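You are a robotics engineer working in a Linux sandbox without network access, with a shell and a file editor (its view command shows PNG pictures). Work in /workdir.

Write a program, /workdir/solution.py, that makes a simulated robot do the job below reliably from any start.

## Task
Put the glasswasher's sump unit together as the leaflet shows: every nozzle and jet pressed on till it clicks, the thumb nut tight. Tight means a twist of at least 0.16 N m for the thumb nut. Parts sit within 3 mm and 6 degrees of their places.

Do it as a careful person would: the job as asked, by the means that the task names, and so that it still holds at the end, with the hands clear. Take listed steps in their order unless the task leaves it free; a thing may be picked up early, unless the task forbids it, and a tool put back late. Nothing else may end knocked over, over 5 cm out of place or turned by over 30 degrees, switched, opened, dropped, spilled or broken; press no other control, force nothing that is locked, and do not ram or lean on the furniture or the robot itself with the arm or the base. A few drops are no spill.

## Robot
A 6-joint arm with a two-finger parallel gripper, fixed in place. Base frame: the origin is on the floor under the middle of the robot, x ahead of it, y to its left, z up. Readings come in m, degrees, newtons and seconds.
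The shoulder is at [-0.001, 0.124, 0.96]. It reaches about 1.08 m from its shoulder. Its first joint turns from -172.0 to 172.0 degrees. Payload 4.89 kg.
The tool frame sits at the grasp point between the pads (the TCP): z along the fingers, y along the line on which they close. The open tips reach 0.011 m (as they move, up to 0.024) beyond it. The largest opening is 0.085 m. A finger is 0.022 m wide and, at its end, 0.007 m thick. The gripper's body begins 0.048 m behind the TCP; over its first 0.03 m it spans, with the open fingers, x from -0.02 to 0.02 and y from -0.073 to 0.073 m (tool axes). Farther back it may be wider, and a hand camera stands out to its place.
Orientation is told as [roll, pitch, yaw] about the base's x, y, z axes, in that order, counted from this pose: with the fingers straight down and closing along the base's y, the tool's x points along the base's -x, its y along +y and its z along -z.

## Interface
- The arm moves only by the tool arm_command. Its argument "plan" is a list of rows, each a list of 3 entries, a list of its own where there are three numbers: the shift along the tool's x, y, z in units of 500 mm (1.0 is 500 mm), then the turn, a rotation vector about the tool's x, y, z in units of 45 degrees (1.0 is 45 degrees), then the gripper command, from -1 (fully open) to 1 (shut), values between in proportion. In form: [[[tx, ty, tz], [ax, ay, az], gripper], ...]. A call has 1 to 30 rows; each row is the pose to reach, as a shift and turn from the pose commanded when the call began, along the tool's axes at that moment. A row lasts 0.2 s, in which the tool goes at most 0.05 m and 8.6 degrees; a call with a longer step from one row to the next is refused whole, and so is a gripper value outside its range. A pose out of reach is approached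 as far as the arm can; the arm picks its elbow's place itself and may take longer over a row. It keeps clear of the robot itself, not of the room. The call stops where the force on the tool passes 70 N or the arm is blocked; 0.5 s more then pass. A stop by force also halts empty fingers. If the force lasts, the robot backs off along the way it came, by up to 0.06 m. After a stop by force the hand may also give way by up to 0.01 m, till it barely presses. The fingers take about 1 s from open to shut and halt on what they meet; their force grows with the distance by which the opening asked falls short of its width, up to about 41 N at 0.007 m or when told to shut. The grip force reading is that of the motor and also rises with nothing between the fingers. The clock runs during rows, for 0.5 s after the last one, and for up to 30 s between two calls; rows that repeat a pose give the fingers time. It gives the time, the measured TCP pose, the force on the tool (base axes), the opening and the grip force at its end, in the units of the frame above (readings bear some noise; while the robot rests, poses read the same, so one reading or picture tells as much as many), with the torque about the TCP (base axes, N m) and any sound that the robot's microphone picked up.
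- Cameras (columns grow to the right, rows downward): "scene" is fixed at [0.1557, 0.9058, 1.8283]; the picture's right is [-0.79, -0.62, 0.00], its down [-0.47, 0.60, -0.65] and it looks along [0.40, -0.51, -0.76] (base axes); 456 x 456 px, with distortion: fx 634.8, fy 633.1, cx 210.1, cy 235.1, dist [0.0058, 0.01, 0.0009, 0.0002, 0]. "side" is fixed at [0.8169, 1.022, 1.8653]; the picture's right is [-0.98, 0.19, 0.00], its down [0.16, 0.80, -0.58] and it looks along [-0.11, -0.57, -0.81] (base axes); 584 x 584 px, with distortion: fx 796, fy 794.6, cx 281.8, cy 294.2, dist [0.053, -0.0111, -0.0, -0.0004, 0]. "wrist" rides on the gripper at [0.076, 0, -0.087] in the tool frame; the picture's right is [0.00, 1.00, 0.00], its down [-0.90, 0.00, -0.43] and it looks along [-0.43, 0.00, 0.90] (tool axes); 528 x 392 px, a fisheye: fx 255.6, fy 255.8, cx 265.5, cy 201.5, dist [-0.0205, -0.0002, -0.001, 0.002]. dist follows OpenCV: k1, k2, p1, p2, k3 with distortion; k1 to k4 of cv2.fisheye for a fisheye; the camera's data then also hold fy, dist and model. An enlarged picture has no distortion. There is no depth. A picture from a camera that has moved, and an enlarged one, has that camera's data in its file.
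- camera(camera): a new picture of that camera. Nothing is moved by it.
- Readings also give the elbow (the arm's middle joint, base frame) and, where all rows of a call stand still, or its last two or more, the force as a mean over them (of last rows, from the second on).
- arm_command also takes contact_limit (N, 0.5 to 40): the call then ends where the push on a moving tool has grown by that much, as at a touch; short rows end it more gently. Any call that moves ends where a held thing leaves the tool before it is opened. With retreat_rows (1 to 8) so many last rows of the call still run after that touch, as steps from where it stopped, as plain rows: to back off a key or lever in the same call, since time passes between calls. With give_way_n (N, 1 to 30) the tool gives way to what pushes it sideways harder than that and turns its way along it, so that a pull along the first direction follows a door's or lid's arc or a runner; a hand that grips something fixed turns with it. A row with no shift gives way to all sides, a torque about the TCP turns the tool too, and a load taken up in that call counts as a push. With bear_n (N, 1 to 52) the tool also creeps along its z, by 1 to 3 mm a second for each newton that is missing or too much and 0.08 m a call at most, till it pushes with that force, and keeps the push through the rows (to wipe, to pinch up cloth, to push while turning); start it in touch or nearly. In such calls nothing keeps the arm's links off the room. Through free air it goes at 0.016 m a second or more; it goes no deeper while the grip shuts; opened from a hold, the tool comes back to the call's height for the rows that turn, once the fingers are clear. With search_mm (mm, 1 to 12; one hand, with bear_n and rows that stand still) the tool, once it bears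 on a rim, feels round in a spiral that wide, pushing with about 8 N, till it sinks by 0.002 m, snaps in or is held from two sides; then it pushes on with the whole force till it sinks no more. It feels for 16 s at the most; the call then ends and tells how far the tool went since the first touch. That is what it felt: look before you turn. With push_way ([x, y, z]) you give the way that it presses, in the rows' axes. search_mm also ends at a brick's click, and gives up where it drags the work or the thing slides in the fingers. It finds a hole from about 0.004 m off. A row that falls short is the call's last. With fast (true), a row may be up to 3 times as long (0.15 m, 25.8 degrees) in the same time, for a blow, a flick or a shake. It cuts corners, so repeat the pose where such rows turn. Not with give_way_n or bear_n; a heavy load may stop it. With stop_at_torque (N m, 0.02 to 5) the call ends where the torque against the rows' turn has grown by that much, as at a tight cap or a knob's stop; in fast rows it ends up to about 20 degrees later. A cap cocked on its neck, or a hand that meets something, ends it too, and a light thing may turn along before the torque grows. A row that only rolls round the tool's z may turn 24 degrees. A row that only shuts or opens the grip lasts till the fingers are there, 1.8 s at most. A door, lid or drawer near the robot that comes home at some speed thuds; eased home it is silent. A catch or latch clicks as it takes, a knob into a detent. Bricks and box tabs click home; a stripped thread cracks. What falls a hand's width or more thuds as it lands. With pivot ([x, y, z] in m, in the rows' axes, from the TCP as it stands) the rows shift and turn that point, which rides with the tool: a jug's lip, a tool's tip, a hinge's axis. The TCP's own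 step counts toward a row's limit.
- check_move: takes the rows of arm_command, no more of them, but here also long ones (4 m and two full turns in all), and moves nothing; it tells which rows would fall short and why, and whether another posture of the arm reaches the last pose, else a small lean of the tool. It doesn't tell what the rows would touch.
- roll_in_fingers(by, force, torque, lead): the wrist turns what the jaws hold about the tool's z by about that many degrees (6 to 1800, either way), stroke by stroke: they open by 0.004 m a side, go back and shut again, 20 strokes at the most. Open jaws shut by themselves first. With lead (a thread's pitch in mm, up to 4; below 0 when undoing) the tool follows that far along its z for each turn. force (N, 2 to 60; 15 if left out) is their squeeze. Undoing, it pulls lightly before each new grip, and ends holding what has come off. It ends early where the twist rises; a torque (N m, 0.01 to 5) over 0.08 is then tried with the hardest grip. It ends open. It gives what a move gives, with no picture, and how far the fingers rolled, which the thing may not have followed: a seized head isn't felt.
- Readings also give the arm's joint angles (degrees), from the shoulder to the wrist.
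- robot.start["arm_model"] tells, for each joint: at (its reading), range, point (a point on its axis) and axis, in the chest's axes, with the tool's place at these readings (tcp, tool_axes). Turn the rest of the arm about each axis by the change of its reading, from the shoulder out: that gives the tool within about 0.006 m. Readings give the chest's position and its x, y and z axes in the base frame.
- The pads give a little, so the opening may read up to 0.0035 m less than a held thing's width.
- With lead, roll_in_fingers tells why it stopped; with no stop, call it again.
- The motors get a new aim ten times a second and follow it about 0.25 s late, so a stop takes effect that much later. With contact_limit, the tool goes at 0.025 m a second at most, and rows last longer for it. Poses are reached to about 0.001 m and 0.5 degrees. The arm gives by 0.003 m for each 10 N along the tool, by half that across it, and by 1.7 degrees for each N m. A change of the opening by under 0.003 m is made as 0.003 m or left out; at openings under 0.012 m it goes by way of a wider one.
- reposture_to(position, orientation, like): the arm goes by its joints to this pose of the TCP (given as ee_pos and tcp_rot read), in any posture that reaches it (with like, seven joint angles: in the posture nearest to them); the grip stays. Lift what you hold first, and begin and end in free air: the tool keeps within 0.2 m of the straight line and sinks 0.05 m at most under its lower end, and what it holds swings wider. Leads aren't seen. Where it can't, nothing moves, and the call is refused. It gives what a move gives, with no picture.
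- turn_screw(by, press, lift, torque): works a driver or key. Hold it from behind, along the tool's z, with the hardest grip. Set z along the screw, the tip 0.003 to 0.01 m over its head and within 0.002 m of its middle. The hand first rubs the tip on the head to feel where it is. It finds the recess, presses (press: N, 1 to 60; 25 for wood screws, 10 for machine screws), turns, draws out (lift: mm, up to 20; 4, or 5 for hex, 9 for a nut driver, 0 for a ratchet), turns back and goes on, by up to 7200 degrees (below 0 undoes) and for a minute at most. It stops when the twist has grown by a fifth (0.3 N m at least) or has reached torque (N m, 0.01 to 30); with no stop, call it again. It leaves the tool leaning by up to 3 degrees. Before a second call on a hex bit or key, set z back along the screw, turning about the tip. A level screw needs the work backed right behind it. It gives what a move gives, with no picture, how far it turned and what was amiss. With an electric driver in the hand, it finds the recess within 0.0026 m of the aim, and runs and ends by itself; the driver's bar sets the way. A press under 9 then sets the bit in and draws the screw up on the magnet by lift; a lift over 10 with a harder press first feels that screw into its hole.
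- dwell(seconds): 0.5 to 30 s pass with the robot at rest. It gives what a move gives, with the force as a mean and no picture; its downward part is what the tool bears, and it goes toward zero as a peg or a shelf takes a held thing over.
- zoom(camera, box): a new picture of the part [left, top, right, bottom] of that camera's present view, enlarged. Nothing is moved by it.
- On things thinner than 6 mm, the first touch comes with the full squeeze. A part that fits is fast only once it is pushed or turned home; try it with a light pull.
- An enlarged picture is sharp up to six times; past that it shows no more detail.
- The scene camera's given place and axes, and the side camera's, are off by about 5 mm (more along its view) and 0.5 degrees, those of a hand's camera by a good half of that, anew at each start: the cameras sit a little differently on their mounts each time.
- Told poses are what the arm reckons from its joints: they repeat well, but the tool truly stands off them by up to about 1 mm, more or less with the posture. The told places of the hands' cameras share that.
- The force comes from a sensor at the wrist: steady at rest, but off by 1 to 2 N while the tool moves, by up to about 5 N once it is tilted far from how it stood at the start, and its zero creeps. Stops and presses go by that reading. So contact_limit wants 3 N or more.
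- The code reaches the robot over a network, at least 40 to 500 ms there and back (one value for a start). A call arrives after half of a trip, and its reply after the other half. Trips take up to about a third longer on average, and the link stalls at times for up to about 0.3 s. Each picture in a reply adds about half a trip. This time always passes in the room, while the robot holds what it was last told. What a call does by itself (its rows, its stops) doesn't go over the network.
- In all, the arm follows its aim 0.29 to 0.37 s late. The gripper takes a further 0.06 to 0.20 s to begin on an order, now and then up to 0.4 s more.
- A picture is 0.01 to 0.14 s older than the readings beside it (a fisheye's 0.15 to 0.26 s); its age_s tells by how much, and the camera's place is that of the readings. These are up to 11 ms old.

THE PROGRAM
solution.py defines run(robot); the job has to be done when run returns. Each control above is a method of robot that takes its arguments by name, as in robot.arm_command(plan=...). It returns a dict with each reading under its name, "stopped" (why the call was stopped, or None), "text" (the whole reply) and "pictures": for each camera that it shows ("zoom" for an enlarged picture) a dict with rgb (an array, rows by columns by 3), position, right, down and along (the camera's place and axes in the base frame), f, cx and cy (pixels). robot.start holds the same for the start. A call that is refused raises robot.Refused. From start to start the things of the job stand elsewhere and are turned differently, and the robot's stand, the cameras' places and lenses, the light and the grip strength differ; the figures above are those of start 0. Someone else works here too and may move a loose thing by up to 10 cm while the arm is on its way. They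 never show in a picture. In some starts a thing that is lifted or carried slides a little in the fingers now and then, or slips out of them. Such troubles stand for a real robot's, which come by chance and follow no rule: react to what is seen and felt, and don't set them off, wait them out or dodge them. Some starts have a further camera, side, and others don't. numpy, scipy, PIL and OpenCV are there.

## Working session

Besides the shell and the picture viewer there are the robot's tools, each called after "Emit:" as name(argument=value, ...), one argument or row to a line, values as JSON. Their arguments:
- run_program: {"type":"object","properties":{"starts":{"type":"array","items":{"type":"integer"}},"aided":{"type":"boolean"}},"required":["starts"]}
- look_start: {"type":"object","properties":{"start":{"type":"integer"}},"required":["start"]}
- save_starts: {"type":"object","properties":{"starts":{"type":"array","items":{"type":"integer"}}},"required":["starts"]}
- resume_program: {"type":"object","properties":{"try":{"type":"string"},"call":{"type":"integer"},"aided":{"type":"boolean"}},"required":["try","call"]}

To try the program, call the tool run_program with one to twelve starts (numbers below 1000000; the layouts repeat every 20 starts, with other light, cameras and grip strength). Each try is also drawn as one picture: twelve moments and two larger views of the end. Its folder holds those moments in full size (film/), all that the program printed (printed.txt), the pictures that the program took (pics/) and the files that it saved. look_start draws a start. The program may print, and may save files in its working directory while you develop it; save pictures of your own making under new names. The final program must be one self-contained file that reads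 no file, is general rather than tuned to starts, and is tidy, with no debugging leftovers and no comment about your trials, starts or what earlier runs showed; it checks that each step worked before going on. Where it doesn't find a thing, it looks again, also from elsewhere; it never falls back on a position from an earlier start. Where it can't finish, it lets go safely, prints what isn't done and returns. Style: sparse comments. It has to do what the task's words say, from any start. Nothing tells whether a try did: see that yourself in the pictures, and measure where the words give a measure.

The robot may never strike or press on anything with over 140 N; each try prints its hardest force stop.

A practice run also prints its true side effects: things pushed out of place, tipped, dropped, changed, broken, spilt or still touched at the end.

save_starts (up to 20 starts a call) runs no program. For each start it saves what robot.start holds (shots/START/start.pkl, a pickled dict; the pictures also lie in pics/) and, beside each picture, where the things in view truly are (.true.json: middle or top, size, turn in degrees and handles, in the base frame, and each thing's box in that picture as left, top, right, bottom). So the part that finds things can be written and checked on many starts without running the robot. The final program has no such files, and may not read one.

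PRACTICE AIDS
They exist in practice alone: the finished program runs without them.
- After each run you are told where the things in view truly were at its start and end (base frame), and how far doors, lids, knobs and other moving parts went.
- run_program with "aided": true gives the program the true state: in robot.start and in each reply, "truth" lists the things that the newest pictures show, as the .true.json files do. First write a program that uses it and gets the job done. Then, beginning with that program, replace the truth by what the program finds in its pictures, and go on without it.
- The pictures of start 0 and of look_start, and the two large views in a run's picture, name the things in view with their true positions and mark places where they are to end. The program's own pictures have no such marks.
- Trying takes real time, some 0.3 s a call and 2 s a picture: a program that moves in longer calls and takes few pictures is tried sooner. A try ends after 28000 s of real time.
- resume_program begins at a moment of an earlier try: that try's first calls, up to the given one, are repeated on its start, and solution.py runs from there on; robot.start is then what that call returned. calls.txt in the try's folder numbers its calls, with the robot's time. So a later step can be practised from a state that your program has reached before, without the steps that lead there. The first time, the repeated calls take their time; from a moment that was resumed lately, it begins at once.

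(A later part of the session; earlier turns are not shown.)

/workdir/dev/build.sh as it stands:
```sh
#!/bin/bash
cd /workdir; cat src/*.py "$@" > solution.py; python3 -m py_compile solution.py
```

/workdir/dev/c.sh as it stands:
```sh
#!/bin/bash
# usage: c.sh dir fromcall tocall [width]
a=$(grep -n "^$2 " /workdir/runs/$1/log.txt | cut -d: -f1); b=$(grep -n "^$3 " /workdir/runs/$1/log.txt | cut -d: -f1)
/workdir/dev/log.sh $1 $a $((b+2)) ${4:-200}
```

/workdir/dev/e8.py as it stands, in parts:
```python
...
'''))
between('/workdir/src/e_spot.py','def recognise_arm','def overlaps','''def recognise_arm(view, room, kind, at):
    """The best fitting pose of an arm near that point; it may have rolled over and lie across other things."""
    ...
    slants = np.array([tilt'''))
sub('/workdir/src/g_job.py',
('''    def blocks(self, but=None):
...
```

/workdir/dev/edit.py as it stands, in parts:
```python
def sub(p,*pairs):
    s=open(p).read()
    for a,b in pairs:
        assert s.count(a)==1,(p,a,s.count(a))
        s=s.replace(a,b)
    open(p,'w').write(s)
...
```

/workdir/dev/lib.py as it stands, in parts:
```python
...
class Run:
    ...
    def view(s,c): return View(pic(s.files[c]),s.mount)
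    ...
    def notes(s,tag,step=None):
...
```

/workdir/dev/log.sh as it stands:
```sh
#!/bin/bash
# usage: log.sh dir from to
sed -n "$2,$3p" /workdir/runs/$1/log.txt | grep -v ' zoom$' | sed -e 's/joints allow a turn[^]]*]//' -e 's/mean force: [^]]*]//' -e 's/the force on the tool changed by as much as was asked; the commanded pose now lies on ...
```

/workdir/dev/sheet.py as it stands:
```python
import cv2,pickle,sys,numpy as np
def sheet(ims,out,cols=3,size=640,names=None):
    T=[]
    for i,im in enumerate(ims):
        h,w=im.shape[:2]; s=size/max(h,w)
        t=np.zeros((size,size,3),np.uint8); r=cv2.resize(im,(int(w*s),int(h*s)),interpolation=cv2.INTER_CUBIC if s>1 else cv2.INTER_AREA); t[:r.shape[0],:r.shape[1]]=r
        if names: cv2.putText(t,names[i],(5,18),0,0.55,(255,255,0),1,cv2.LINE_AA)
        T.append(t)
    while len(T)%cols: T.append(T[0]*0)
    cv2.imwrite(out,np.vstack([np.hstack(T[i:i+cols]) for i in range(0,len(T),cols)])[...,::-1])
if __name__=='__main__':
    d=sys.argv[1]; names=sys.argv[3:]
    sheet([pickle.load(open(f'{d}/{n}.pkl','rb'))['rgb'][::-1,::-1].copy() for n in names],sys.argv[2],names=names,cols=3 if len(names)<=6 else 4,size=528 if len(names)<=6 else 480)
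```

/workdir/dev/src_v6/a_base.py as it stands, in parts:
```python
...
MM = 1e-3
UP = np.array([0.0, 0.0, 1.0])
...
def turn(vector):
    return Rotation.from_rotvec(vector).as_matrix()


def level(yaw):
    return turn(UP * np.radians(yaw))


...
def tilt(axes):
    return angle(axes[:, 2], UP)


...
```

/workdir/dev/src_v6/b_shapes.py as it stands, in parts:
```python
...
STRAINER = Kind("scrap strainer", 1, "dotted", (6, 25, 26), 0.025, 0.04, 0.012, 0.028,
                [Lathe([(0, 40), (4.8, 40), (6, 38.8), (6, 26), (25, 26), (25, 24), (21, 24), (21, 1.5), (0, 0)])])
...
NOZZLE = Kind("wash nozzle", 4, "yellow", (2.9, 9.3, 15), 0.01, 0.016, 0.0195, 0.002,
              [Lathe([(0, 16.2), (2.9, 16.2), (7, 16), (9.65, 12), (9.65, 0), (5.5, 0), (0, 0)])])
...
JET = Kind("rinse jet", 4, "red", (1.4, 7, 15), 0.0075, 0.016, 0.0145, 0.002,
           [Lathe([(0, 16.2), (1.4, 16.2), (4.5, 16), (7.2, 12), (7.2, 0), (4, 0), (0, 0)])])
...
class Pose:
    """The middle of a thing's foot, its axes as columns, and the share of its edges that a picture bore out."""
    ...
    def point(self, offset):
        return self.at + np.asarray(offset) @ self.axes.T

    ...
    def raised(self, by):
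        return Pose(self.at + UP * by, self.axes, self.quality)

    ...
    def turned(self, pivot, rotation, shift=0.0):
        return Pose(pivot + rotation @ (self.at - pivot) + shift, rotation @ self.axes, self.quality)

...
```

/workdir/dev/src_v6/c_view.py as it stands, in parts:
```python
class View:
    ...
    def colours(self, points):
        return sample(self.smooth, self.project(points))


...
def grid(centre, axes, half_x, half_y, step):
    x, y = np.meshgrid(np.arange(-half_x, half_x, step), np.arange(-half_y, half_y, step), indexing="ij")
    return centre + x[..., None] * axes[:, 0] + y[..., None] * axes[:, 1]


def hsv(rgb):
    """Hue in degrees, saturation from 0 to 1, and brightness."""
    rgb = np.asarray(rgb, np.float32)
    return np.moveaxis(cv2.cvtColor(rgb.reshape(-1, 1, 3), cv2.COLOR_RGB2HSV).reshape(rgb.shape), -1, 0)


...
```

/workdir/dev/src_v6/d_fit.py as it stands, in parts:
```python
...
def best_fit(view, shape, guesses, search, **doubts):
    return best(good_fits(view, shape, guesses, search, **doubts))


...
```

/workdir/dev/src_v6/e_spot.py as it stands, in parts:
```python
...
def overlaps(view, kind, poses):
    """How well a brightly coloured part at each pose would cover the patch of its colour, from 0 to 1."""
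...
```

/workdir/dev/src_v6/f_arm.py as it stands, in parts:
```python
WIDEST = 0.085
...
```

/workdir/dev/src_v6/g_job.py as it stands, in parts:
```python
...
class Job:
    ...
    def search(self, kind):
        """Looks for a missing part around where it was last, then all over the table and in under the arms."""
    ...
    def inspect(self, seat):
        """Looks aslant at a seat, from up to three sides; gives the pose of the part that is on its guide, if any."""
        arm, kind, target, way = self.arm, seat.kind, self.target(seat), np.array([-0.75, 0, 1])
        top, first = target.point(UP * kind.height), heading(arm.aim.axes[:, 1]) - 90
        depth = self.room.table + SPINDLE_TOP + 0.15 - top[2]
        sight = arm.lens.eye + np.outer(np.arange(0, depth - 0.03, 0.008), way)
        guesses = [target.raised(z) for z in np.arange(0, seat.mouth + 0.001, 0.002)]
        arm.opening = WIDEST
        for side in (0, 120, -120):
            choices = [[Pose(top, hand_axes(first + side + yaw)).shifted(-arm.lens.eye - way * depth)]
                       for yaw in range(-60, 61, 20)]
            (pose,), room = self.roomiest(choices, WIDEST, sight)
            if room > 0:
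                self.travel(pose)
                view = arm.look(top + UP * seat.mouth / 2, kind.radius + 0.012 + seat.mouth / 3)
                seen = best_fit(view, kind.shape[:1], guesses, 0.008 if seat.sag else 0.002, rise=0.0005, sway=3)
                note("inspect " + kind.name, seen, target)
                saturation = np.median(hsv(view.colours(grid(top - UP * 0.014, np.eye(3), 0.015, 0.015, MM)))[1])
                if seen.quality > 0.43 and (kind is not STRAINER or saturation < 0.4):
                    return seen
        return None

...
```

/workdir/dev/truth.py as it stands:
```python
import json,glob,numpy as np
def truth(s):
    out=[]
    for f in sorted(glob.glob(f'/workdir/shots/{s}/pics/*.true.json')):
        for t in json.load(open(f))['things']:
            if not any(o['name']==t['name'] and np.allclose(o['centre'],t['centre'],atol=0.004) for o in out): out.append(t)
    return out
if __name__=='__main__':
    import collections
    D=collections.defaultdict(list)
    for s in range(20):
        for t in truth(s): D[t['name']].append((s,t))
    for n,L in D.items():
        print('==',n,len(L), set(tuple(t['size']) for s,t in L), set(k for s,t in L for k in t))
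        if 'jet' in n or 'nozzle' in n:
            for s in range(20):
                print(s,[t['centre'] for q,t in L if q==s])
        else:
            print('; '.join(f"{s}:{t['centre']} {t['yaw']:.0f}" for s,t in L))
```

```bash
cd /workdir && cat src/e_spot.py src/e_room.py
```

```text
HUES = {"red": 2, "yellow": 47, "blue": 215}


class TopView:
    """The part of a picture within radius of a point, as seen from straight above with pixels of 1 mm."""

    def __init__(self, view, around, radius, fallen=False):
        self.view = view
        self.points = grid(around + UP * 0.02, np.eye(3), radius + 0.03, radius + 0.03, MM)
        pixels = view.project(self.points)
        flat, shown = sample(view.smooth, pixels), view.shows(pixels)
        self.inside = shown & (np.linalg.norm((self.points - around)[..., :2], axis=2) < radius)
        self.flat, self.field = flat, edge_field(flat)
        hue, saturation, value = hsv(flat)
        shade = value / (cv2.medianBlur(value.astype(np.uint8), 91) + 1.0)
        plain = saturation < np.where(is_green(flat), 0.24, 0.3)
        lines = np.ones((1, 7)), np.ones((7, 1)), np.eye(5), np.eye(5)[::-1]
        dots = value < 0.9 * np.min([cv2.morphologyEx(value, cv2.MORPH_CLOSE, np.uint8(line)) for line in lines], 0)
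        yellow = (np.abs(hue - HUES["yellow"]) < 15) & (saturation > 0.42)
        paints = {"pitch": shade < 0.27,
                  "black": (shade > 0.27) & (shade < 0.68) & (saturation * value < 18),
                  "white": plain & (shade > 1.15),
                  "grey": plain & (shade > 0.7),
                  "dotted": plain & ndimage.binary_dilation(dots, iterations=5),
                  "blue": (np.abs(hue - HUES["blue"]) < 22) & (saturation > 0.4),
                  "yellow": yellow,
                  "brass": ndimage.binary_dilation(yellow, iterations=4, mask=value > 235),
                  "red": (np.abs(wrap(hue - HUES["red"])) < 14) & (saturation > 0.38)}
        if fallen:
            paints["pitch"] = paints["black"] = paints["pitch"] | paints["black"]
            paints["white"] = paints["grey"]
        self.paints = {colour: np.float32(mask & shown) for colour, mask in paints.items()}

    def peaks(self, score, least, spacing):
        """Rays to the peaks of a score, the best first, each with its height."""
        score = score + np.linspace(0, 0.001, score.size).reshape(score.shape)  # breaks ties
        peaks = (score > least) & (score == cv2.dilate(score, np.ones((int(spacing),) * 2))) & self.inside
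        order = np.argsort(-score[peaks])
        return list(zip(self.points[peaks][order] - self.view.eye, score[peaks][order]))

    def faces(self, kind):
        """How much each place looks like a round face of the kind's size and colour."""
        inner, outer, height = kind.face
        depth = self.view.eye[2] - self.points[0, 0, 2]
        y, x = np.mgrid[-32:33, -32:33] * (depth + 0.017 - height * MM) / depth
        r, bearing = np.hypot(x, y), np.arctan2(y, x)
        rims = sum(np.exp(-0.5 * (r - rim) ** 2) for rim in (inner, outer) if rim)
        roundness = sum(cv2.filter2D(self.field[..., k], -1, np.float32(rims * wave(2 * bearing) / rims.sum()))
                        for k, wave in enumerate((np.cos, np.sin)))
        painted = mean(self.paints[kind.colour], (r >= inner) & (r < outer - 0.5))
        return (roundness + 0.3 * painted) * (painted > 0.5)

    def patches(self, kind):
        """How much each place looks like a lone patch of the kind's size and colour, of whatever outline."""
        r, span = np.hypot(*np.mgrid[-45:46, -45:46]) * MM, kind.span()
        core, around = np.maximum(1 - (r / span) ** 2, 0), (r > span) & (r < span + 0.012)
        return mean(self.paints[kind.colour], core) - 1.5 * mean(self.paints[kind.colour], around)

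    def stripes(self, kind):
        """How much each place looks like the middle of an arm's bar."""
        cells, score = np.mgrid[-130:131, -130:131].transpose(1, 2, 0), 0
        near = np.linalg.norm(cells, axis=2) * MM < kind.bar.length / 2
        for across in (level(yaw)[0, :2] for yaw in range(0, 180, 2)):
            marks = stripe(lambda aside: np.roll(self.flat, np.int32(np.round(across * aside / MM)), (0, 1)), kind)
            score = np.maximum(score, mean(marks * self.paints[kind.colour], near * np.exp(-0.4 * (cells @ across) ** 2)))
        return score


def mean(image, weights):
    return cv2.filter2D(image, -1, np.float32(weights / weights.sum()))


def stripe(colours, kind):
    """How clearly a line runs along an arm's bar, from 0 to 1; colours gives what is seen so far aside from it."""
    left, right, inner_left, inner_right = (np.log(colours(kind.radius * k) + 15) for k in (0.8, -0.8, 0.25, -0.25))
    contrast = np.minimum(np.linalg.norm(inner_left - left, axis=2), np.linalg.norm(inner_right - right, axis=2))
    return np.clip((contrast - np.linalg.norm(inner_left - inner_right, axis=2)) / 0.2, 0, 1)


def bar_axes(view, kind, at):
    """Which way an arm with its hub at that place points, or None where no bar leaves the hub."""
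    angles = np.radians(np.arange(0, 180, 0.5))[:, None, None]
    along = np.concatenate([np.cos(angles), np.sin(angles), 0 * angles], 2)
    spine = at + UP * kind.bar.height + along * np.outer([-1, 1], np.arange(0.028, 0.12, 0.004)).reshape(-1, 1)
    marks = stripe(lambda aside: view.colours(spine + np.cross(UP, along) * aside), kind)
    score = ndimage.gaussian_filter1d(np.mean(marks * view.shows(view.project(spine)), 1), 2, mode="wrap")
    return level(score.argmax() / 2) if score.max() > 0.3 else None


@dataclass(eq=False)
class Part:
    kind: Kind
    pose: Pose
    score: float = 0.0

    def top(self):
        return self.pose.point(UP * self.kind.height)

    def middle(self):
        return self.pose.point(UP * self.kind.height / 2)

    def bottom(self):
        """The point under the middle that is level with the lowest one."""
        slant = np.radians(tilt(self.pose.axes))
        lowest = (self.kind.shape[0].profile @ [-np.sin(slant), np.cos(slant)]).min(initial=0)
        return np.append(self.middle()[:2], self.pose.at[2] + lowest)

    def stands(self):
        return tilt(self.pose.axes) < 35

    def in_sight(self, eye, ray):
        return min(off_line(point, eye, ray) for point in (self.pose.at, self.middle(), self.top())) < self.kind.radius

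    def blocks(self):
        radius, bar = self.kind.radius, self.kind.bar
        hub = Block(self.pose, (radius, radius), self.kind.height, radius)
        return [hub, Block(self.pose, (bar.length / 2, bar.width / 2), bar.height)] if bar else [hub]

    def obstacles(self):
        if self.stands():
            return self.blocks()
        thick, axes = np.hypot(self.kind.radius, self.kind.height / 2), level(heading(self.pose.axes[:, 0]))
        return [Block(Pose(self.middle(), axes), (self.kind.span(), thick), thick, thick)]


def strongest(parts, position):
    """Of the parts that claim the same position, the ones that are seen best."""
    kept = []
    for part in sorted(parts, key=lambda part: -part.score):
        if all(apart(position(part), position(other)) > 0.7 * (part.kind.radius + other.kind.radius) for other in kept):
            kept.append(part)
    return kept


def spot(view, room, around, radius):
    """The loose parts that stand upright within radius of a point on the table."""
    top, found = TopView(view, around, radius), []
    for kind in KINDS:
        rise = UP * kind.face[2] * MM
        rail = RAIL_HEIGHT * (kind is RING)
        for ray, score in top.peaks(top.faces(kind), 0.33, 3 * kind.face[1])[:kind.count + 3]:
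            at = room.landing(view, ray, rail + rise[2]) + UP * rail
            axes = bar_axes(view, kind, at) if kind.pegs else np.eye(3)
            rim = grid(at + rise, np.eye(3), kind.radius, kind.radius, 1.99 * kind.radius)
            if axes is not None and room.is_open(at) and view.shows(view.project(rim)).all():
                pose = fit(view, kind.shape, Pose(at, axes), 0.004, spin=2 if kind.pegs else 0)
                if pose.quality > 0.55:
                    found.append(Part(kind, pose, pose.quality + score + 0.4 * bool(kind.pegs)))
    return strongest(found, lambda part: view.at_height(part.top() - view.eye, room.table))


def hints(view, kind, around, radius):
    """Rays to what might be a fallen part of that kind, each with its score."""
    top = TopView(view, around, radius, fallen=True)
    score = np.maximum(top.faces(kind) - 0.3, top.stripes(kind) if kind.pegs else top.patches(kind))
    return top.peaks(score, 0.25, np.hypot(2 * kind.radius, kind.height) / MM)


def recognise_arm(view, room, kind, at):
    """The best fitting pose of an arm near that point; it may have rolled over and lie across other things."""
    axes, ray = bar_axes(view, kind, at - UP * kind.bar.height), at - view.eye
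    if axes is None:
        return Pose(at, np.eye(3))
    hinge = unit(np.cross(ray, axes[:, 0]))
    upright = fit_bar(view, kind.shape, Pose(at - UP * kind.height / 2, axes), 0.03)
    pegs = agreement(view, kind.shape[1:], upright) * (upright.at[2] > room.table - 0.005)
    upright.quality = min(agreement(view, kind.shape, upright), 1.5 * pegs)
    fits = [upright]
    for roll in (55, -55, 72, -72, 90, -90, 108, -108) + (170, -170) * bool(pegs < 0.4):
        rolled = Pose(np.zeros(3), axes @ turn([np.radians(roll), 0, 0])).shifted(-UP * kind.bar.height / 2)
        guesses = [rolled.turned(0, turn(hinge * pitch), view.at_height(ray, room.floor(at) + kind.radius + rise))
                   for rise in np.arange(0, 0.03, 0.006) for pitch in np.radians(np.arange(-12, 13, 3))]
        shape = kind.fallen(abs(roll))
        fits.append(best_fit(view, shape, guesses, 0.025, rise=0.005, sway=5, spin=2))
        fits[-1].quality = agreement(view, shape, fits[-1]) * distinctness(view, shape, fits[-1])
    note("arm fits", round(float(pegs), 2).__str__(), [round(float(pose.quality), 2) for pose in fits])
    return best(fits)


def distinctness(view, shape, pose):
    """0 for an outline that would fit as well a little farther along some straight edge, else 1."""
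    score = matches(view, shape, pose, 0.012)[0]
    return np.clip(2.5 * (1 - max(score[[0, -1]].max(), score[:, [0, -1]].max()) / max(score.max(), 1e-6)), 0, 1)


def overlaps(view, kind, poses):
    """How well a brightly coloured part at each pose would cover the patch of its colour, from 0 to 1."""
    if kind.colour not in HUES:
        return 0
    hue, saturation, _ = hsv(view.smooth)
    painted, shares = (np.abs(wrap(hue - HUES[kind.colour])) < 20) & (saturation > 0.4), []
    for pose in poses:
        pixels = np.vstack([outline(view, kind.shape, pose)[1], view.project(pose.at)])
        body = cv2.fillConvexPoly(np.zeros(hue.shape, np.uint8), cv2.convexHull(np.int32(pixels.round())), 1)
        shares.append((body & painted).sum() / (1 + (body | painted & cv2.dilate(body, np.ones((15, 15)))).sum()))
    return np.array(shares)


def recognise(view, room, kind, at):
    """The best fitting pose of a part near that point, however it has come to rest."""
    if kind.pegs:
        return recognise_arm(view, room, kind, at)
    fits = []
    for slant in np.radians((0, 20, 45, 70, 90) + (110, 135, 160, 180) * (kind not in EITHER_WAY_UP)):
        guesses = []
        for yaw in np.linspace(0, 360, 4 * int(np.sin(slant) * max(kind.span() / 0.003, 9)) or 1, endpoint=False):
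            part = Part(kind, Pose(np.zeros(3), level(yaw) @ turn([0, slant, 0])))
            for rail in (0, RAIL_HEIGHT) if slant == 0 else (0,):
                under = room.landing(view, at - view.eye, rail + (part.middle() - part.bottom())[2])
                guesses.append(Pose(under + UP * rail - part.bottom(), part.pose.axes))
        fits += good_fits(view, kind.shape, guesses, 0.012, rise=0.002, sway=10, spin=6)
    for pose in fits:
        pose.quality *= distinctness(view, kind.shape, pose) if pose.quality > 0.35 else 1
    slants = np.array([tilt(pose.axes) for pose in fits])
    unlikely = 0.08 * (np.abs(wrap(slants, 90)) > 10) + 0.05 * (slants > 120)
    return fits[np.argmax([pose.quality for pose in fits] - unlikely + 1.5 * overlaps(view, kind, fits))]


def find_workplace(views):
    """Roughly where the middle between the two green trays is; x points away from the robot."""
    masks = [cv2.morphologyEx(is_green(v.smooth).astype(np.float32), cv2.MORPH_OPEN, np.ones((3, 3))) for v in views]
    most, places, green = 0, None, None
    for z in np.arange(0.5, 0.95, 0.005):
        points = grid(np.array([0.55, 0, z]), np.eye(3), 0.65, 1.1, 0.01)
        pixels = [view.project(points) for view in views]
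        votes = sum((sample(m, p) > 0.5) & v.shows(p) for v, m, p in zip(views, masks, pixels))
        agreement = (votes > 1).sum() / ((votes > 0).sum() + 100)
        if agreement > most:
            most, places, green = agreement, points, votes > 0
    if most < 0.15:
        return None
    labels, count = ndimage.label(ndimage.binary_closing(green))
    trays = sorted((places[labels == k + 1] for k in range(count)), key=len)[-2:]
    if len(trays) < 2 or len(trays[0]) < 200:
        return None
    a, b = (tray.mean(0) for tray in trays)
    middle = (a + b) / 2
    return Pose(middle, level(heading(middle) + wrap(heading(a - b) + 90 - heading(middle), 180)))




@dataclass(eq=False)
class Block:
    """An obstacle: a prism on a rounded rectangle, or only a wall of that thickness along its outline."""
    pose: Pose
    half: tuple
    height: float
    rounding: float = 0.0
    wall: float = 0.0

    def outside(self, points):
        beyond = np.abs((points - self.pose.at) @ self.pose.axes[:, :2]) - self.half + self.rounding
        return np.linalg.norm(np.maximum(beyond, 0), axis=-1) + np.minimum(beyond.max(-1), 0) - self.rounding

    def distance(self, points):
        aside = self.outside(points)
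        if self.wall:
            aside = np.abs(aside + self.wall / 2) - self.wall / 2
        above = (points - self.pose.at) @ self.pose.axes[:, 2] - self.height
        return np.hypot(np.maximum(aside, 0), np.maximum(above, 0)) + np.minimum(np.maximum(aside, above), 0)


def blend(views, points, feature):
    """The mean of a feature of the colours at those points, over the views that show them."""
    pixels = [view.project(points) for view in views]
    shown = [view.shows(p, 12) for view, p in zip(views, pixels)]
    total = sum(feature(sample(view.smooth, p)) * mask for view, p, mask in zip(views, pixels, shown))
    return total / np.maximum(sum(shown), 1)


def find_trays(views, place):
    points = grid(place.point(UP * 0.008), place.axes, 0.3, 0.6, 0.002)
    green = ndimage.binary_opening(blend(views, points, is_green) > 0.5)
    labels, count = ndimage.label(ndimage.binary_closing(green, iterations=2))
    trays = []
    for patch in (points[labels == k + 1] for k in range(count)):
        if len(patch) > 5000:
            middle, size, yaw = cv2.minAreaRect(np.float32(patch[:, :2]))
            pose = Pose(np.array([*middle, place.at[2]]), level(yaw))
            trays.append(Block(pose, np.divide(size, 2) - 0.0015, TRAY_RIM, 0.017, 0.004))
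    return trays


def find_walls(views, place):
    """Walls beside the trays, known by the long dark seam where they meet the table."""
    def seam(colours):
        value = ndimage.uniform_filter1d(np.log(colours.max(2) + 10), 9, axis=0)
        depth = np.minimum(np.roll(value, 5, 1), np.roll(value, -5, 1)) - value
        return np.clip(depth / 0.2, 0, 1) * (np.roll(hsv(colours)[1], 8, 1) < 0.3)

    walls = []
    for side in (-1, 1):
        axes = place.axes * [side, side, 1]
        points = grid(place.point([0, side * 0.57, 0]), axes, 0.19, 0.15, 0.002)
        marks = blend(views, points, seam)
        lines = []
        for yaw in np.arange(-8, 8, 0.25):
            out = (points - place.at) @ (level(yaw) @ axes[:, 1])
            votes, bins = np.histogram(out, np.arange(0.46, 0.7, 0.002), weights=marks / len(marks))
            lines.append((votes.max(), bins[votes.argmax()], yaw))
        votes, out, yaw = max(lines)
        if votes > 0.5:
            walls.append(Block(Pose(place.at, level(yaw) @ axes, votes).shifted([0, out + 1, 0]), (3, 1), 3))
    return walls


def find_leaflet(views, place):
    """The leaflet, a bright sheet that leans back behind the plate, with all that is under it."""
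    edge = np.linspace(-1, 1, 24)[:, None] * [0, LEAFLET_HALF[1], 0]
    flank = np.linspace(0.01, 0.15, 8)[:, None] * [1, 0, 0]
    border = np.vstack([edge, edge[0] + flank, edge[-1] + flank])
    inward = np.repeat([[1, 0, 0], [0, 1, 0], [0, -1, 0]], [24, 8, 8], 0)
    feet = grid(place.point([0.27, -0.02, 0]), place.axes, 0.11, 0.13, 0.005).reshape(-1, 1, 3)
    greys = [np.log(cv2.GaussianBlur(view.smooth.min(2), (0, 0), 2) + 10) for view in views]
    sheet = Pose(place.at, place.axes, -np.inf)
    for yaw in np.arange(-16, 17, 2):
        axes = level(yaw) @ place.axes @ turn([0, -np.radians(LEAFLET_SLOPE), 0])
        total, count = 0, 0
        for view, grey in zip(views, greys):
            inner, outer = (view.project(feet + (border + k * inward) @ axes.T) for k in (0.005, -0.008))
            shown = view.shows(inner) & view.shows(outer)
            total += np.clip((sample(grey, inner) - sample(grey, outer)) / 0.25, -1, 1) * shown
            count += shown
        score = (total / np.maximum(count, 1)).mean(1)
        if score.max() > sheet.quality:
            sheet = Pose(feet[score.argmax(), 0], axes, score.max())
    return [Block(sheet.shifted([LEAFLET_HALF[0], 0, 0]), LEAFLET_HALF, 0.005)] if sheet.quality > 0.4 else []


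class Room:
    """What stands on and around the table."""

    def __init__(self, views, place, plate, trays):
        self.table, self.plate, self.trays = plate.at[2], plate, trays
        self.brink = Block(place.shifted([-1.27, 0, 0]), (1, 3), 3)
        self.fences = find_walls(views, place) + find_leaflet(views, place)

    def slab(self):
        return Block(self.plate, PLATE_HALF, PLATE_TOP, 0.015)

    def posts(self):
        sockets = [(FILTER_SEAT, 0.03, SOCKET_RIM), (PIPE_SEAT, 0.021, SOCKET_RIM)]
        spindle = [(np.zeros(3), r, top) for r, top in ((0.018, SHOULDER), (0.008, SHAFT_END), (0.005, SPINDLE_TOP))]
        return [Block(self.plate.shifted(at), (r, r), top, r) for at, r, top in sockets + spindle]

    def floor(self, at):
        if self.slab().outside(at) < 0:
            return self.table + PLATE_TOP
        return self.table + TRAY_FLOOR * any(tray.outside(at) < 0 for tray in self.trays)

    def landing(self, view, ray, height):
        """The spot on the plate, a tray or the table over which the ray passes at that height."""
        for floor in self.table + np.array([PLATE_TOP, TRAY_FLOOR, 0]):
            at = view.at_height(ray, floor + height) - UP * height
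            if self.floor(at) >= floor:
                return at

    def is_open(self, at):
        taken = [self.plate.point(seat) for seat in (FILTER_SEAT, PIPE_SEAT, np.zeros(3))]
        within = all(bound.distance(at) > 0 for bound in [self.brink, *self.fences])
        return within and all(apart(at, place) > 0.028 for place in taken)
```

```bash
cd /workdir/dev && cat > t_insp.py <<'E'
from lib import *
rows=[]
for d in sorted(os.listdir('/workdir/runs')):
    if d[:3] not in('045','046','047','056') or not os.path.exists(f'/workdir/runs/{d}/pics'): continue
    r=Run(d)
    for kind in (NOZZLE,JET):
        for c,cur,v,l in r.notes('inspect '+kind.name):
            q=float(re.search(r'q=([\d.]+)',l)[1])
            if q>0.6: continue
            target=Pose((v[0]-v[1])/1000,np.eye(3)); view=r.view(c)
            out=[]
            for sway,tilts in((3,[np.zeros(3)]),(8,[np.zeros(3)]),(3,[np.zeros(3)]+[level(y)[0]*0.17 for y in range(0,360,60)])):
                g=[Pose(target.at+UP*z,turn(t)) for z in np.arange(0,0.009,0.002) for t in tilts]
                s=best_fit(view,kind.shape,g,0.008,rise=0.0005,sway=sway)
                out.append(f'q={s.quality:.2f} o={overlaps(view,kind,[s])[0]:.2f} t={tilt(s.axes):.0f} d={np.round((s.at-target.at)*1000).astype(int).tolist()}')
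            print(d,c,kind.name[:5],q,*out,sep=' | ',flush=True)
E
python3 t_insp.py; grep -h "^# inspect" ../runs/0{45,46,47,56}_*/log.txt | sed 's/# inspect //; s/ at=.*//' | awk -F' q=' '{a[$1]=a[$1]" "$2} END{for(k in a){n=split(a[k],v," "); asort(v); print k, n, v[1],v[2],v[3],v[4],v[5],v[6],"med",v[int(n/2)]}}'
```

```text
046_start91 | 230 | wash  | 0.39 | q=0.38 o=0.82 t=2 d=[-5, -4, 8] | q=0.74 o=0.93 t=9 d=[0, 1, 0] | q=0.77 o=0.93 t=10 d=[-1, 1, 2]
046_start91 | 232 | wash  | 0.51 | q=0.48 o=0.94 t=1 d=[0, 1, 2] | q=0.74 o=0.96 t=10 d=[0, 2, 2] | q=0.73 o=0.96 t=10 d=[0, 2, 2]
046_start91 | 242 | wash  | 0.59 | q=0.59 o=0.93 t=5 d=[0, 1, 0] | q=0.61 o=0.94 t=5 d=[0, 2, 2] | q=0.61 o=0.92 t=7 d=[-2, 6, 6]
047_start62 | 170 | wash  | 0.23 | q=0.23 o=0.00 t=1 d=[-8, 5, 4] | q=0.25 o=0.00 t=1 d=[-8, 5, 4] | q=0.23 o=0.00 t=1 d=[-8, 5, 4]
047_start62 | 172 | wash  | 0.27 | q=0.27 o=0.00 t=1 d=[-5, -3, 0] | q=0.28 o=0.00 t=2 d=[-6, -3, 2] | q=0.28 o=0.00 t=9 d=[-3, -2, 0]
047_start62 | 174 | wash  | 0.22 | q=0.23 o=0.00 t=0 d=[1, 9, 4] | q=0.22 o=0.00 t=1 d=[1, 9, 4] | q=0.23 o=0.00 t=0 d=[1, 9, 4]
047_start63 | 190 | wash  | 0.2 | q=0.20 o=0.00 t=1 d=[-7, 2, 2] | q=0.25 o=0.00 t=3 d=[-8, 2, 4] | q=0.20 o=0.00 t=10 d=[-3, 3, 0]
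047_start63 | 192 | wash  | 0.29 | q=0.27 o=0.00 t=1 d=[9, 4, 6] | q=0.29 o=0.00 t=3 d=[9, 5, 6] | q=0.22 o=0.00 t=1 d=[-5, -6, 4]
047_start63 | 194 | wash  | 0.15 | q=0.15 o=0.00 t=1 d=[-2, 7, 2] | q=0.14 o=0.00 t=2 d=[-3, 8, 4] | q=0.20 o=0.00 t=10 d=[-5, 7, 0]
047_start64 | 296 | wash  | 0.6 | q=0.61 o=0.94 t=0 d=[0, 0, 0] | q=0.60 o=0.94 t=0 d=[0, 0, 0] | q=0.61 o=0.94 t=0 d=[0, 0, 0]
056_start94 | 466 | rinse | 0.31 | q=0.32 o=0.00 t=1 d=[-6, 0, 8] | q=0.37 o=0.00 t=4 d=[-8, 1, 4] | q=0.36 o=0.00 t=9 d=[-7, 1, 4]
056_start94 | 468 | rinse | 0.28 | q=0.29 o=0.00 t=1 d=[2, -12, 6] | q=0.32 o=0.00 t=2 d=[1, -12, 6] | q=0.26 o=0.00 t=9 d=[2, -11, 8]
056_start94 | 470 | rinse | 0.3 | q=0.30 o=0.00 t=1 d=[2, 12, 6] | q=0.31 o=0.00 t=1 d=[2, 12, 6] | q=0.27 o=0.00 t=11 d=[0, 11, 6]
056_start99 | 256 | wash  | 0.43 | q=0.46 o=0.95 t=2 d=[1, 4, 8] | q=0.46 o=0.95 t=2 d=[1, 4, 8] | q=0.58 o=0.94 t=12 d=[0, 1, 2]
056_start99 | 258 | wash  | 0.34 | q=0.33 o=0.90 t=0 d=[-2, 2, 4] | q=0.40 o=0.90 t=8 d=[-1, 1, 2] | q=0.60 o=0.94 t=12 d=[0, 1, 2]
056_start99 | 260 | wash  | 0.42 | q=0.39 o=0.75 t=1 d=[-5, -6, 8] | q=0.42 o=0.76 t=2 d=[-5, -6, 8] | q=0.76 o=0.91 t=12 d=[0, 0, 2]
rinse jet 103 0.28 0.30 0.31 0.62 0.62 0.63 med 0.71
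rinse arm 39 0.15 0.15 0.17 0.17 0.17 0.17 med 0.64
wash nozzle 122 0.15 0.20 0.22 0.23 0.27 0.29 med 0.71
spacer bush 30 0.20 0.21 0.28 0.47 0.51 0.52 med 0.56
fine filter 34 0.17 0.18 0.19 0.19 0.20 0.20 med 0.85
scrap strainer 40 0.29 0.30 0.33 0.34 0.34 0.36 med 0.68
bearing ring 66 0.22 0.22 0.22 0.23 0.24 0.24 med 0.57
thumb nut 29 0.16 0.21 0.21 0.47 0.53 0.53 med 0.56
wash arm 37 0.23 0.23 0.24 0.24 0.24 0.25 med 0.57
overflow pipe 34 0.18 0.19 0.20 0.20 0.20 0.21 med 0.75
```

```bash
cd /workdir/dev && grep -h "^# inspect" ../runs/0[3-5]*_*/log.txt | sed 's/# inspect //; s/ at=.*//' | awk -F' q=' '{n[$1]++} $2>0.26&&$2<0.52{a[$1]=a[$1]" "$2} END{for(k in a){m=split(a[k],v," "); asort(v); s=""; for(i=1;i<=m;i++)s=s" "substr(v[i],3); print k, n[k], ":", s}}'; grep -h "^# final" ../runs/0[4-5]*_*/log.txt | sed 's/# final //; s/ at=.*//' | awk -F' q=' '{n[$1]++} $2<0.62{a[$1]=a[$1]" "$2} END{for(k in a){m=split(a[k],v," "); asort(v); s=""; for(i=1;i<=m;i++)s=s" "substr(v[i],3); print "final", k, n[k], ":", s}}'
```

```text
rinse jet 190 :  28 30 31
wash nozzle 250 :  27 27 29 34 39 42 43 51
spacer bush 116 :  28 28 29 30 32 32 33 34 47 49 51
scrap strainer 81 :  28 29 30 31 31 33 33 34 34 34 36 36 38 38 38 39 41 46 46
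bearing ring 133 :  28 49 49 51 51
thumb nut 51 :  47 51
wash arm 122 :  27 27 27 27 27 27 28 28 28 28 29 30 30 31
final rinse jet 156 :  60
```

```bash
cd /workdir/dev && python3 - <<'E'
from edit import sub
sub("/workdir/src/g_job.py",
('''        guesses = [target.raised(z) for z in np.arange(0, seat.mouth + 0.001, 0.002)]
        arm.opening = WIDEST
''','''        slants = [np.eye(3)] + [turn(0.17 * level(yaw)[0]) for yaw in range(0, 360, 60) if seat.sag]
        guesses = [target.turned(target.at, slant, UP * z) for z in np.arange(0, seat.mouth + MM, 0.002) for slant in slants]
        arm.opening = WIDEST
'''),
('''                saturation = np.median(hsv(view.colours(grid(top - UP * 0.014, np.eye(3), 0.015, 0.015, MM)))[1])
                if seen.quality > 0.43 and (kind is not STRAINER or saturation < 0.4):
                    return seen
''','''                if is_there(view, kind, seen):
                    return seen
'''))
sub("/workdir/src/e_spot.py",
('''def recognise(view''','''def is_there(view, kind, seen):
    """Whether a fit at a seat shows the part, and not the empty guide or what lies behind it."""
    if kind in (NOZZLE, JET):
        return seen.quality > 0.25 and overlaps(view, kind, [seen])[0] > 0.7
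    deck = view.colours(grid(seen.point(UP * kind.face[2] * MM), np.eye(3), 0.015, 0.015, MM))
    return seen.quality > 0.43 and (kind is not STRAINER or np.median(hsv(deck)[1]) < 0.4)


def recognise(view'''))
E
sed -i 's/if q>0.6: continue/if q>0.64: continue/; s/for sway,tilts in((3,\[np.zeros(3)\]),(8,\[np.zeros(3)\]),/for sway,tilts in(/; s/range(0,360,60)\])):/range(0,360,60)]),):/' t_insp.py && time python3 t_insp.py | grep -v "o=0.00" | awk '{print $1,$3,$5,$(NF-5),$(NF-4),$(NF-3)}' | head -40
python3 mkresume.py 056_start99 7 2 > /tmp/res.py; cd ..; dev/build.sh dev/x_debug.py /tmp/res.py; tail -4 /tmp/res.py
```

```text
045_start79 242 wash q=0.61 o=0.92 t=2
045_start82 221 wash q=0.62 o=0.92 t=1
045_start85 425 rinse q=0.61 o=0.94 t=0
046_start88 208 wash q=0.63 o=0.93 t=1
046_start88 394 rinse q=0.66 o=0.94 t=1
046_start90 393 rinse q=0.64 o=0.89 t=1
046_start91 230 wash q=0.77 o=0.93 t=10
046_start91 232 wash q=0.73 o=0.96 t=10
046_start91 242 wash q=0.61 o=0.92 t=7
046_start91 408 rinse q=0.67 o=0.95 t=1
046_start92 170 wash q=0.62 o=0.93 t=3
046_start92 242 wash q=0.62 o=0.89 t=2
046_start92 393 rinse q=0.63 o=0.90 t=1
046_start93 202 wash q=0.63 o=0.94 t=0
046_start93 356 rinse q=0.62 o=0.94 t=1
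047_start64 296 wash q=0.61 o=0.94 t=0
047_start65 686 rinse q=0.68 o=0.94 t=2
047_start66 174 wash q=0.65 o=0.90 t=2
056_start100 165 wash q=0.63 o=0.88 t=2
056_start94 395 rinse q=0.67 o=0.89 t=2
056_start95 257 wash q=0.64 o=0.93 t=1
056_start98 176 wash q=0.63 o=0.88 t=2
056_start98 417 rinse q=0.63 o=0.89 t=2
056_start99 256 wash q=0.58 o=0.94 t=12
056_start99 258 wash q=0.60 o=0.94 t=12
056_start99 260 wash q=0.76 o=0.91 t=12
    self.recover(); self.find_unit()
    for seat in LEAFLET[7:9]: self.persist(seat.kind.name,12,self.step,seat)
Job.assemble=_assemble

real	0m6.916s
user	0m7.029s
sys	0m0.122s
```

```bash
cd /workdir && sed -i 's/    self.recover(); self.find_unit()/    self.visited.add(LEAFLET[7]); self.recover(); self.find_unit()/' /tmp/res.py && dev/build.sh dev/x_debug.py /tmp/res.py
```

```text
(no output)
```

Emit:
resume_program(
  try="056_start99",
  call=254,
)

```text
start 99: the program ran to its end; ended at 503 s after 55 calls; force stops 0; side effects: none; picture: runs/057_start99/film.png
truly, at the start (base frame, m): sump plate middle [0.603, -0.256, 0.799], turned -136.0 degrees; fine filter middle [0.517, -0.508, 0.744], turned -135.0 degrees; scrap strainer middle [0.465, -0.561, 0.746], turned -135.0 degrees; overflow pipe middle [0.288, -0.595, 0.745], turned -114.0 degrees; bearing ring middle [0.827, -0.18, 0.736], turned -135.0 degrees; wash arm middle [0.862, -0.025, 0.739], turned 135.0 degrees; spacer bush middle [0.473, -0.151, 0.728], turned 103.0 degrees; rinse arm middle [0.814, -0.073, 0.737], turned 135.0 degrees; bearing ring middle [0.774, -0.127, 0.736], turned -135.0 degrees; wash nozzle middle [0.52, -0.707, 0.728], turned 88.0 degrees; wash nozzle middle [0.162, -0.452, 0.728], turned 126.0 degrees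; wash nozzle middle [0.391, -0.23, 0.728], turned 43.0 degrees; wash nozzle middle [0.245, -0.455, 0.734], turned 145.0 degrees; rinse jet middle [0.675, -0.393, 0.728], turned -30.0 degrees; rinse jet middle [0.726, -0.411, 0.728], turned -27.0 degrees; rinse jet middle [0.278, -0.428, 0.734], turned 133.0 degrees
truly, at the end (base frame, m): sump plate middle [0.603, -0.256, 0.799], turned -136.0 degrees; fine filter middle [0.629, -0.161, 0.76], turned -111.0 degrees; scrap strainer middle [0.63, -0.161, 0.774], turned -101.0 degrees; overflow pipe middle [0.507, -0.28, 0.767], turned -71.0 degrees; bearing ring middle [0.827, -0.18, 0.736], turned -135.0 degrees; wash arm middle [0.604, -0.256, 0.813], turned 44.0 degrees; spacer bush middle [0.473, -0.151, 0.728], turned 103.0 degrees; rinse arm middle [0.814, -0.073, 0.737], turned 135.0 degrees; bearing ring middle [0.603, -0.256, 0.797], turned -141.0 degrees; wash nozzle middle [0.521, -0.336, 0.827], turned 25.0 degrees; wash nozzle middle [0.686, -0.175, 0.826], turned -115.0 degrees; wash nozzle middle [0.561, -0.298, 0.826], turned -42.0 degrees; wash nozzle middle [0.647, -0.214, 0.826], turned -91.0 degrees; rinse jet middle [0.675, -0.393, 0.728], turned -30.0 degrees; rinse jet middle [0.726, -0.411, 0.728], turned -27.0 degrees; rinse jet middle [0.278, -0.428, 0.734], turned 133.0 degrees
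```

```bash
cd /workdir && dev/c.sh 057_start99 1 24 170
```

```text
1 mv 4 t=414 [520.9 -337.4 912.4] [-0.1 -0.5 -134.1] F [0.3 0.1 -0.8] M [-0.01 0.05 -0.01] w=85.3 | 
2 mv 17 t=418 [628.5 -280.5 1052.6] [0.1 0.0 -45.3] F [0.0 0.7 -0.6] M [-0.1 -0.01 0.0] w=85.3 | 
# post q=0.84 at=[629.8 -161.2 753.5] d=[0.7 -0.5 0.0] r=[-0.0 0.0 0.0]
# post q=0.50 at=[507.5 -282.0 741.5] d=[0.1 -2.6 0.0] r=[-0.0 -0.0 -0.0]
# post q=0.61 at=[603.2 -255.9 719.5] d=[-0.0 -0.1 -0.0] r=[0.0 -0.0 -0.0]
# plate q=0.00 at=[603.1 -256.0 719.5] d=[-0.0 -0.2 0.0] r=[-0.0 0.0 -0.5]
# swing q=0.73 at=[603.4 -255.6 800.5] d=[0.2 0.2 -0.0] r=[0.0 -0.0 0.4]
4 mv 10 t=421 [473.2 -287.3 940.4] [0.2 0.0 -45.4] F [-0.1 0.6 -0.2] M [-0.09 -0.03 0.01] w=85.3 | 
# inspect wash nozzle q=0.79 at=[522.0 -336.1 820.6] d=[0.6 0.5 2.0] r=[9.3 -8.2 0.7]
6 mv 17 t=425 [518.5 -339.2 886.9] [-0.2 4.6 -135.1] F [0.2 0.5 0.0] M [-0.09 0.02 0.0] w=0.0 | 
7 mv 3 t=427 [518.9 -339.5 871.9] [-0.2 4.6 -135.1] F [0.2 0.2 -0.3] M [-0.02 0.04 0.0] w=0.0 | 
# settle 0 0.3
8 mv 9 lim=4 t=429 [518.2 -338.9 858.6] [-0.2 4.6 -135.1] F [0.2 0.0 0.2] M [-0.03 0.03 0.01] w=0.0 | 
9 mv 2 t=430 [518.6 -339.5 853.5] [-0.1 4.6 -135.1] F [-0.2 0.7 4.5] M [-0.07 0.01 0.02] w=0.0 | 
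10 mv 2 t=431 [519.5 -338.9 851.0] [0.3 5.0 -135.0] F [2.8 3.6 13.8] M [0.01 -0.14 0.01] w=0.0 |  heard: snap
11 mv 1 t=432 [519.1 -338.0 852.2] [0.1 4.7 -135.1] F [1.3 2.2 3.1] M [-0.11 -0.01 0.01] w=0.0 | 
# clicked 1 1.4
12 mv 5 t=434 [518.7 -339.0 861.5] [0.0 4.6 -135.1] F [0.3 0.3 -0.4] M [-0.05 0.04 -0.01] w=0.0 | 
13 mv 4 t=436 [518.9 -339.3 880.6] [0.0 4.6 -135.1] F [0.3 0.4 -0.2] M [-0.05 0.03 0.0] w=0.0 | 
14 mv 7 t=438 [550.9 -274.2 940.5] [0.0 0.3 -115.3] F [0.1 0.3 -0.2] M [-0.04 0.01 0.01] w=85.3 | 
# inspect wash nozzle q=0.64 at=[524.6 -332.1 824.5] d=[3.2 4.6 6.0] r=[6.0 -6.7 -0.1]
# ---- wash nozzle
# grasp 10 [4.0 -0.0 28.0] 22.7
16 mv 19 t=443 [161.9 -450.7 789.9] [0.3 -10.0 -100.0] F [0.2 0.4 0.1] M [-0.04 0.01 0.01] w=33.7 | 
# seen q=0.69 at=[161.6 -452.6 719.6] d=[0.0 -0.5 0.1] r=[0.0 0.0 0.0]
18 mv 4 t=445 [162.1 -451.2 766.6] [0.3 -10.0 -100.0] F [0.3 -0.1 -0.3] M [0.01 0.03 0.0] w=33.7 | 
# settle 0 0.3
19 mv 7 lim=4 t=447 [161.9 -451.2 746.2] [0.3 -10.0 -100.0] F [0.2 0.7 -0.1] M [-0.09 0.03 0.01] w=33.7 | 
20 mv 1 t=448 [162.2 -451.2 746.3] [0.0 -9.9 -99.9] F [0.2 0.5 0.0] M [-0.06 0.03 0.01] w=20.1 |  
21 mv 3 t=450 [162.2 -450.9 786.4] [0.0 -9.9 -99.9] F [-0.1 0.3 -0.7] M [-0.07 -0.01 0.0] w=20.1 | 
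# set down 10 0 33.2
22 mv 12 t=453 [358.6 -427.3 777.0] [0.2 -10.2 -75.1] F [0.3 0.1 -0.2] M [-0.01 0.05 0.01] w=20.1 | 
23 mv 2 t=454 [358.6 -428.1 764.3] [0.2 -10.2 -75.1] F [0.5 0.3 -0.5] M [-0.04 0.07 -0.01] w=20.1 | 
24 mv 15 lim=3 t=457 [358.7 -427.9 752.5] [0.2 -10.2 -75.1] F [0.6 0.0 0.3] M [0.01 0.07 -0.01] w=20.1 |  stopped in row 10: TOUCH
25 mv 1 t=459 [358.7 -427.9 752.5] [0.2 -10.2 -75.1] F [0.4 -0.4 0.0] M [0.06 0.05 0.0] w=24.1 |  
26 mv 1 t=460 [359.5 -428.4 752.5] [0.2 -10.2 -75.1] F [0.5 0.2 -0.2] M [-0.03 0.05 -0.01] w=32.0 |  
```

```bash
cd /workdir/dev && ls ../runs/057_start99/pics ../runs/057_start99/film | head -60 | tr '\n' ' '; python3 - <<'E'
from lib import *
fs=sorted(glob.glob('/workdir/runs/057_start99/pics/*zoom.png'))
r=Run('046_start91')
ims=[cv2.imread(f)[::-1,::-1,::-1].copy() for f in fs[1:3]+[r.files[232],r.files[242]]]
sheet(ims,'a.png',2,520,['99 before','99 after','91 before','91 after'])
E
./c.sh 046_start91 232 244 170
```

```text
../runs/057_start99/film: 00_0s.png 01_26s.png 02_58s.png 03_82s.png 04_108s.png 05_139s.png 06_167s.png 07_212s.png 08_264s.png 09_331s.png 10_414s.png 11_503s.png  ../runs/057_start99/pics: 297_zoom.json 297_zoom.png 299_zoom.json 299_zoom.png 310_zoom.json 310_zoom.png 312_zoom.json 312_zoom.png 325_zoom.json 325_zoom.png 326_zoom.json 326_zoom.png 328_zoom.json 328_zoom.png 335_zoom.json 335_zoom.png 337_zoom.json 337_zoom.png 352_zoom.json 352_zoom.png # inspect wash nozzle q=0.51 at=[641.2 3.4 822.4] d=[-0.1 2.2 4.0] r=[0.5 -0.5 0.0]
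233 mv 7 t=443 [641.0 -2.6 886.6] [-0.1 4.3 -89.8] F [0.3 0.1 0.3] M [0.0 0.01 0.0] w=0.0 | 
234 mv 3 t=445 [641.5 -2.7 871.4] [-0.1 4.3 -89.8] F [0.4 0.8 0.5] M [-0.11 0.05 -0.01] w=0.0 | 
# settle 0 0.3
235 mv 9 lim=4 t=448 [641.4 -2.7 858.6] [-0.1 4.3 -90.3] F [-0.3 0.0 0.8] M [0.0 -0.06 0.0] w=0.0 | 
236 mv 2 t=449 [639.8 -2.3 852.9] [0.0 4.3 -90.3] F [0.2 0.0 2.9] M [-0.07 -0.02 -0.01] w=0.0 | 
237 mv 2 t=451 [640.7 -1.6 850.5] [0.2 4.7 -90.2] F [-0.6 5.2 15.1] M [0.12 -0.02 -0.01] w=0.0 |  heard: snap
238 mv 1 t=452 [641.0 -2.1 851.8] [0.0 4.5 -90.3] F [0.3 1.9 3.2] M [0.04 0.02 -0.01] w=0.0 | 
# clicked 1 1.2
239 mv 5 t=454 [640.8 -2.0 861.1] [-0.1 4.3 -90.3] F [-0.4 0.5 -0.3] M [-0.06 -0.06 -0.05] w=0.0 | 
240 mv 4 t=456 [641.0 -1.9 880.9] [0.0 4.3 -90.3] F [0.6 0.3 0.0] M [-0.02 0.08 -0.03] w=0.0 | 
241 mv 7 t=458 [617.6 66.9 940.1] [0.0 0.0 -70.1] F [-0.3 0.0 -0.2] M [0.01 -0.06 -0.02] w=85.3 | 
# inspect wash nozzle q=0.59 at=[641.0 2.2 818.5] d=[-0.1 1.0 0.1] r=[4.8 0.1 0.0]
# ---- wash nozzle
# grasp 25 [8.0 0.0 28.0] 10.8
243 mv 19 t=464 [585.6 -352.8 792.2] [0.0 -25.1 -69.9] F [-0.9 0.0 0.1] M [0.01 -0.1 0.08] w=33.2 | 
# seen q=0.71 at=[588.2 -358.6 719.5] d=[0.3 -0.4 0.1] r=[-0.0 0.0 -0.0]
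245 mv 4 t=466 [585.9 -353.6 768.0] [0.0 -25.1 -69.9] F [-0.3 0.0 -0.2] M [0.0 -0.01 0.03] w=33.2 | 
```

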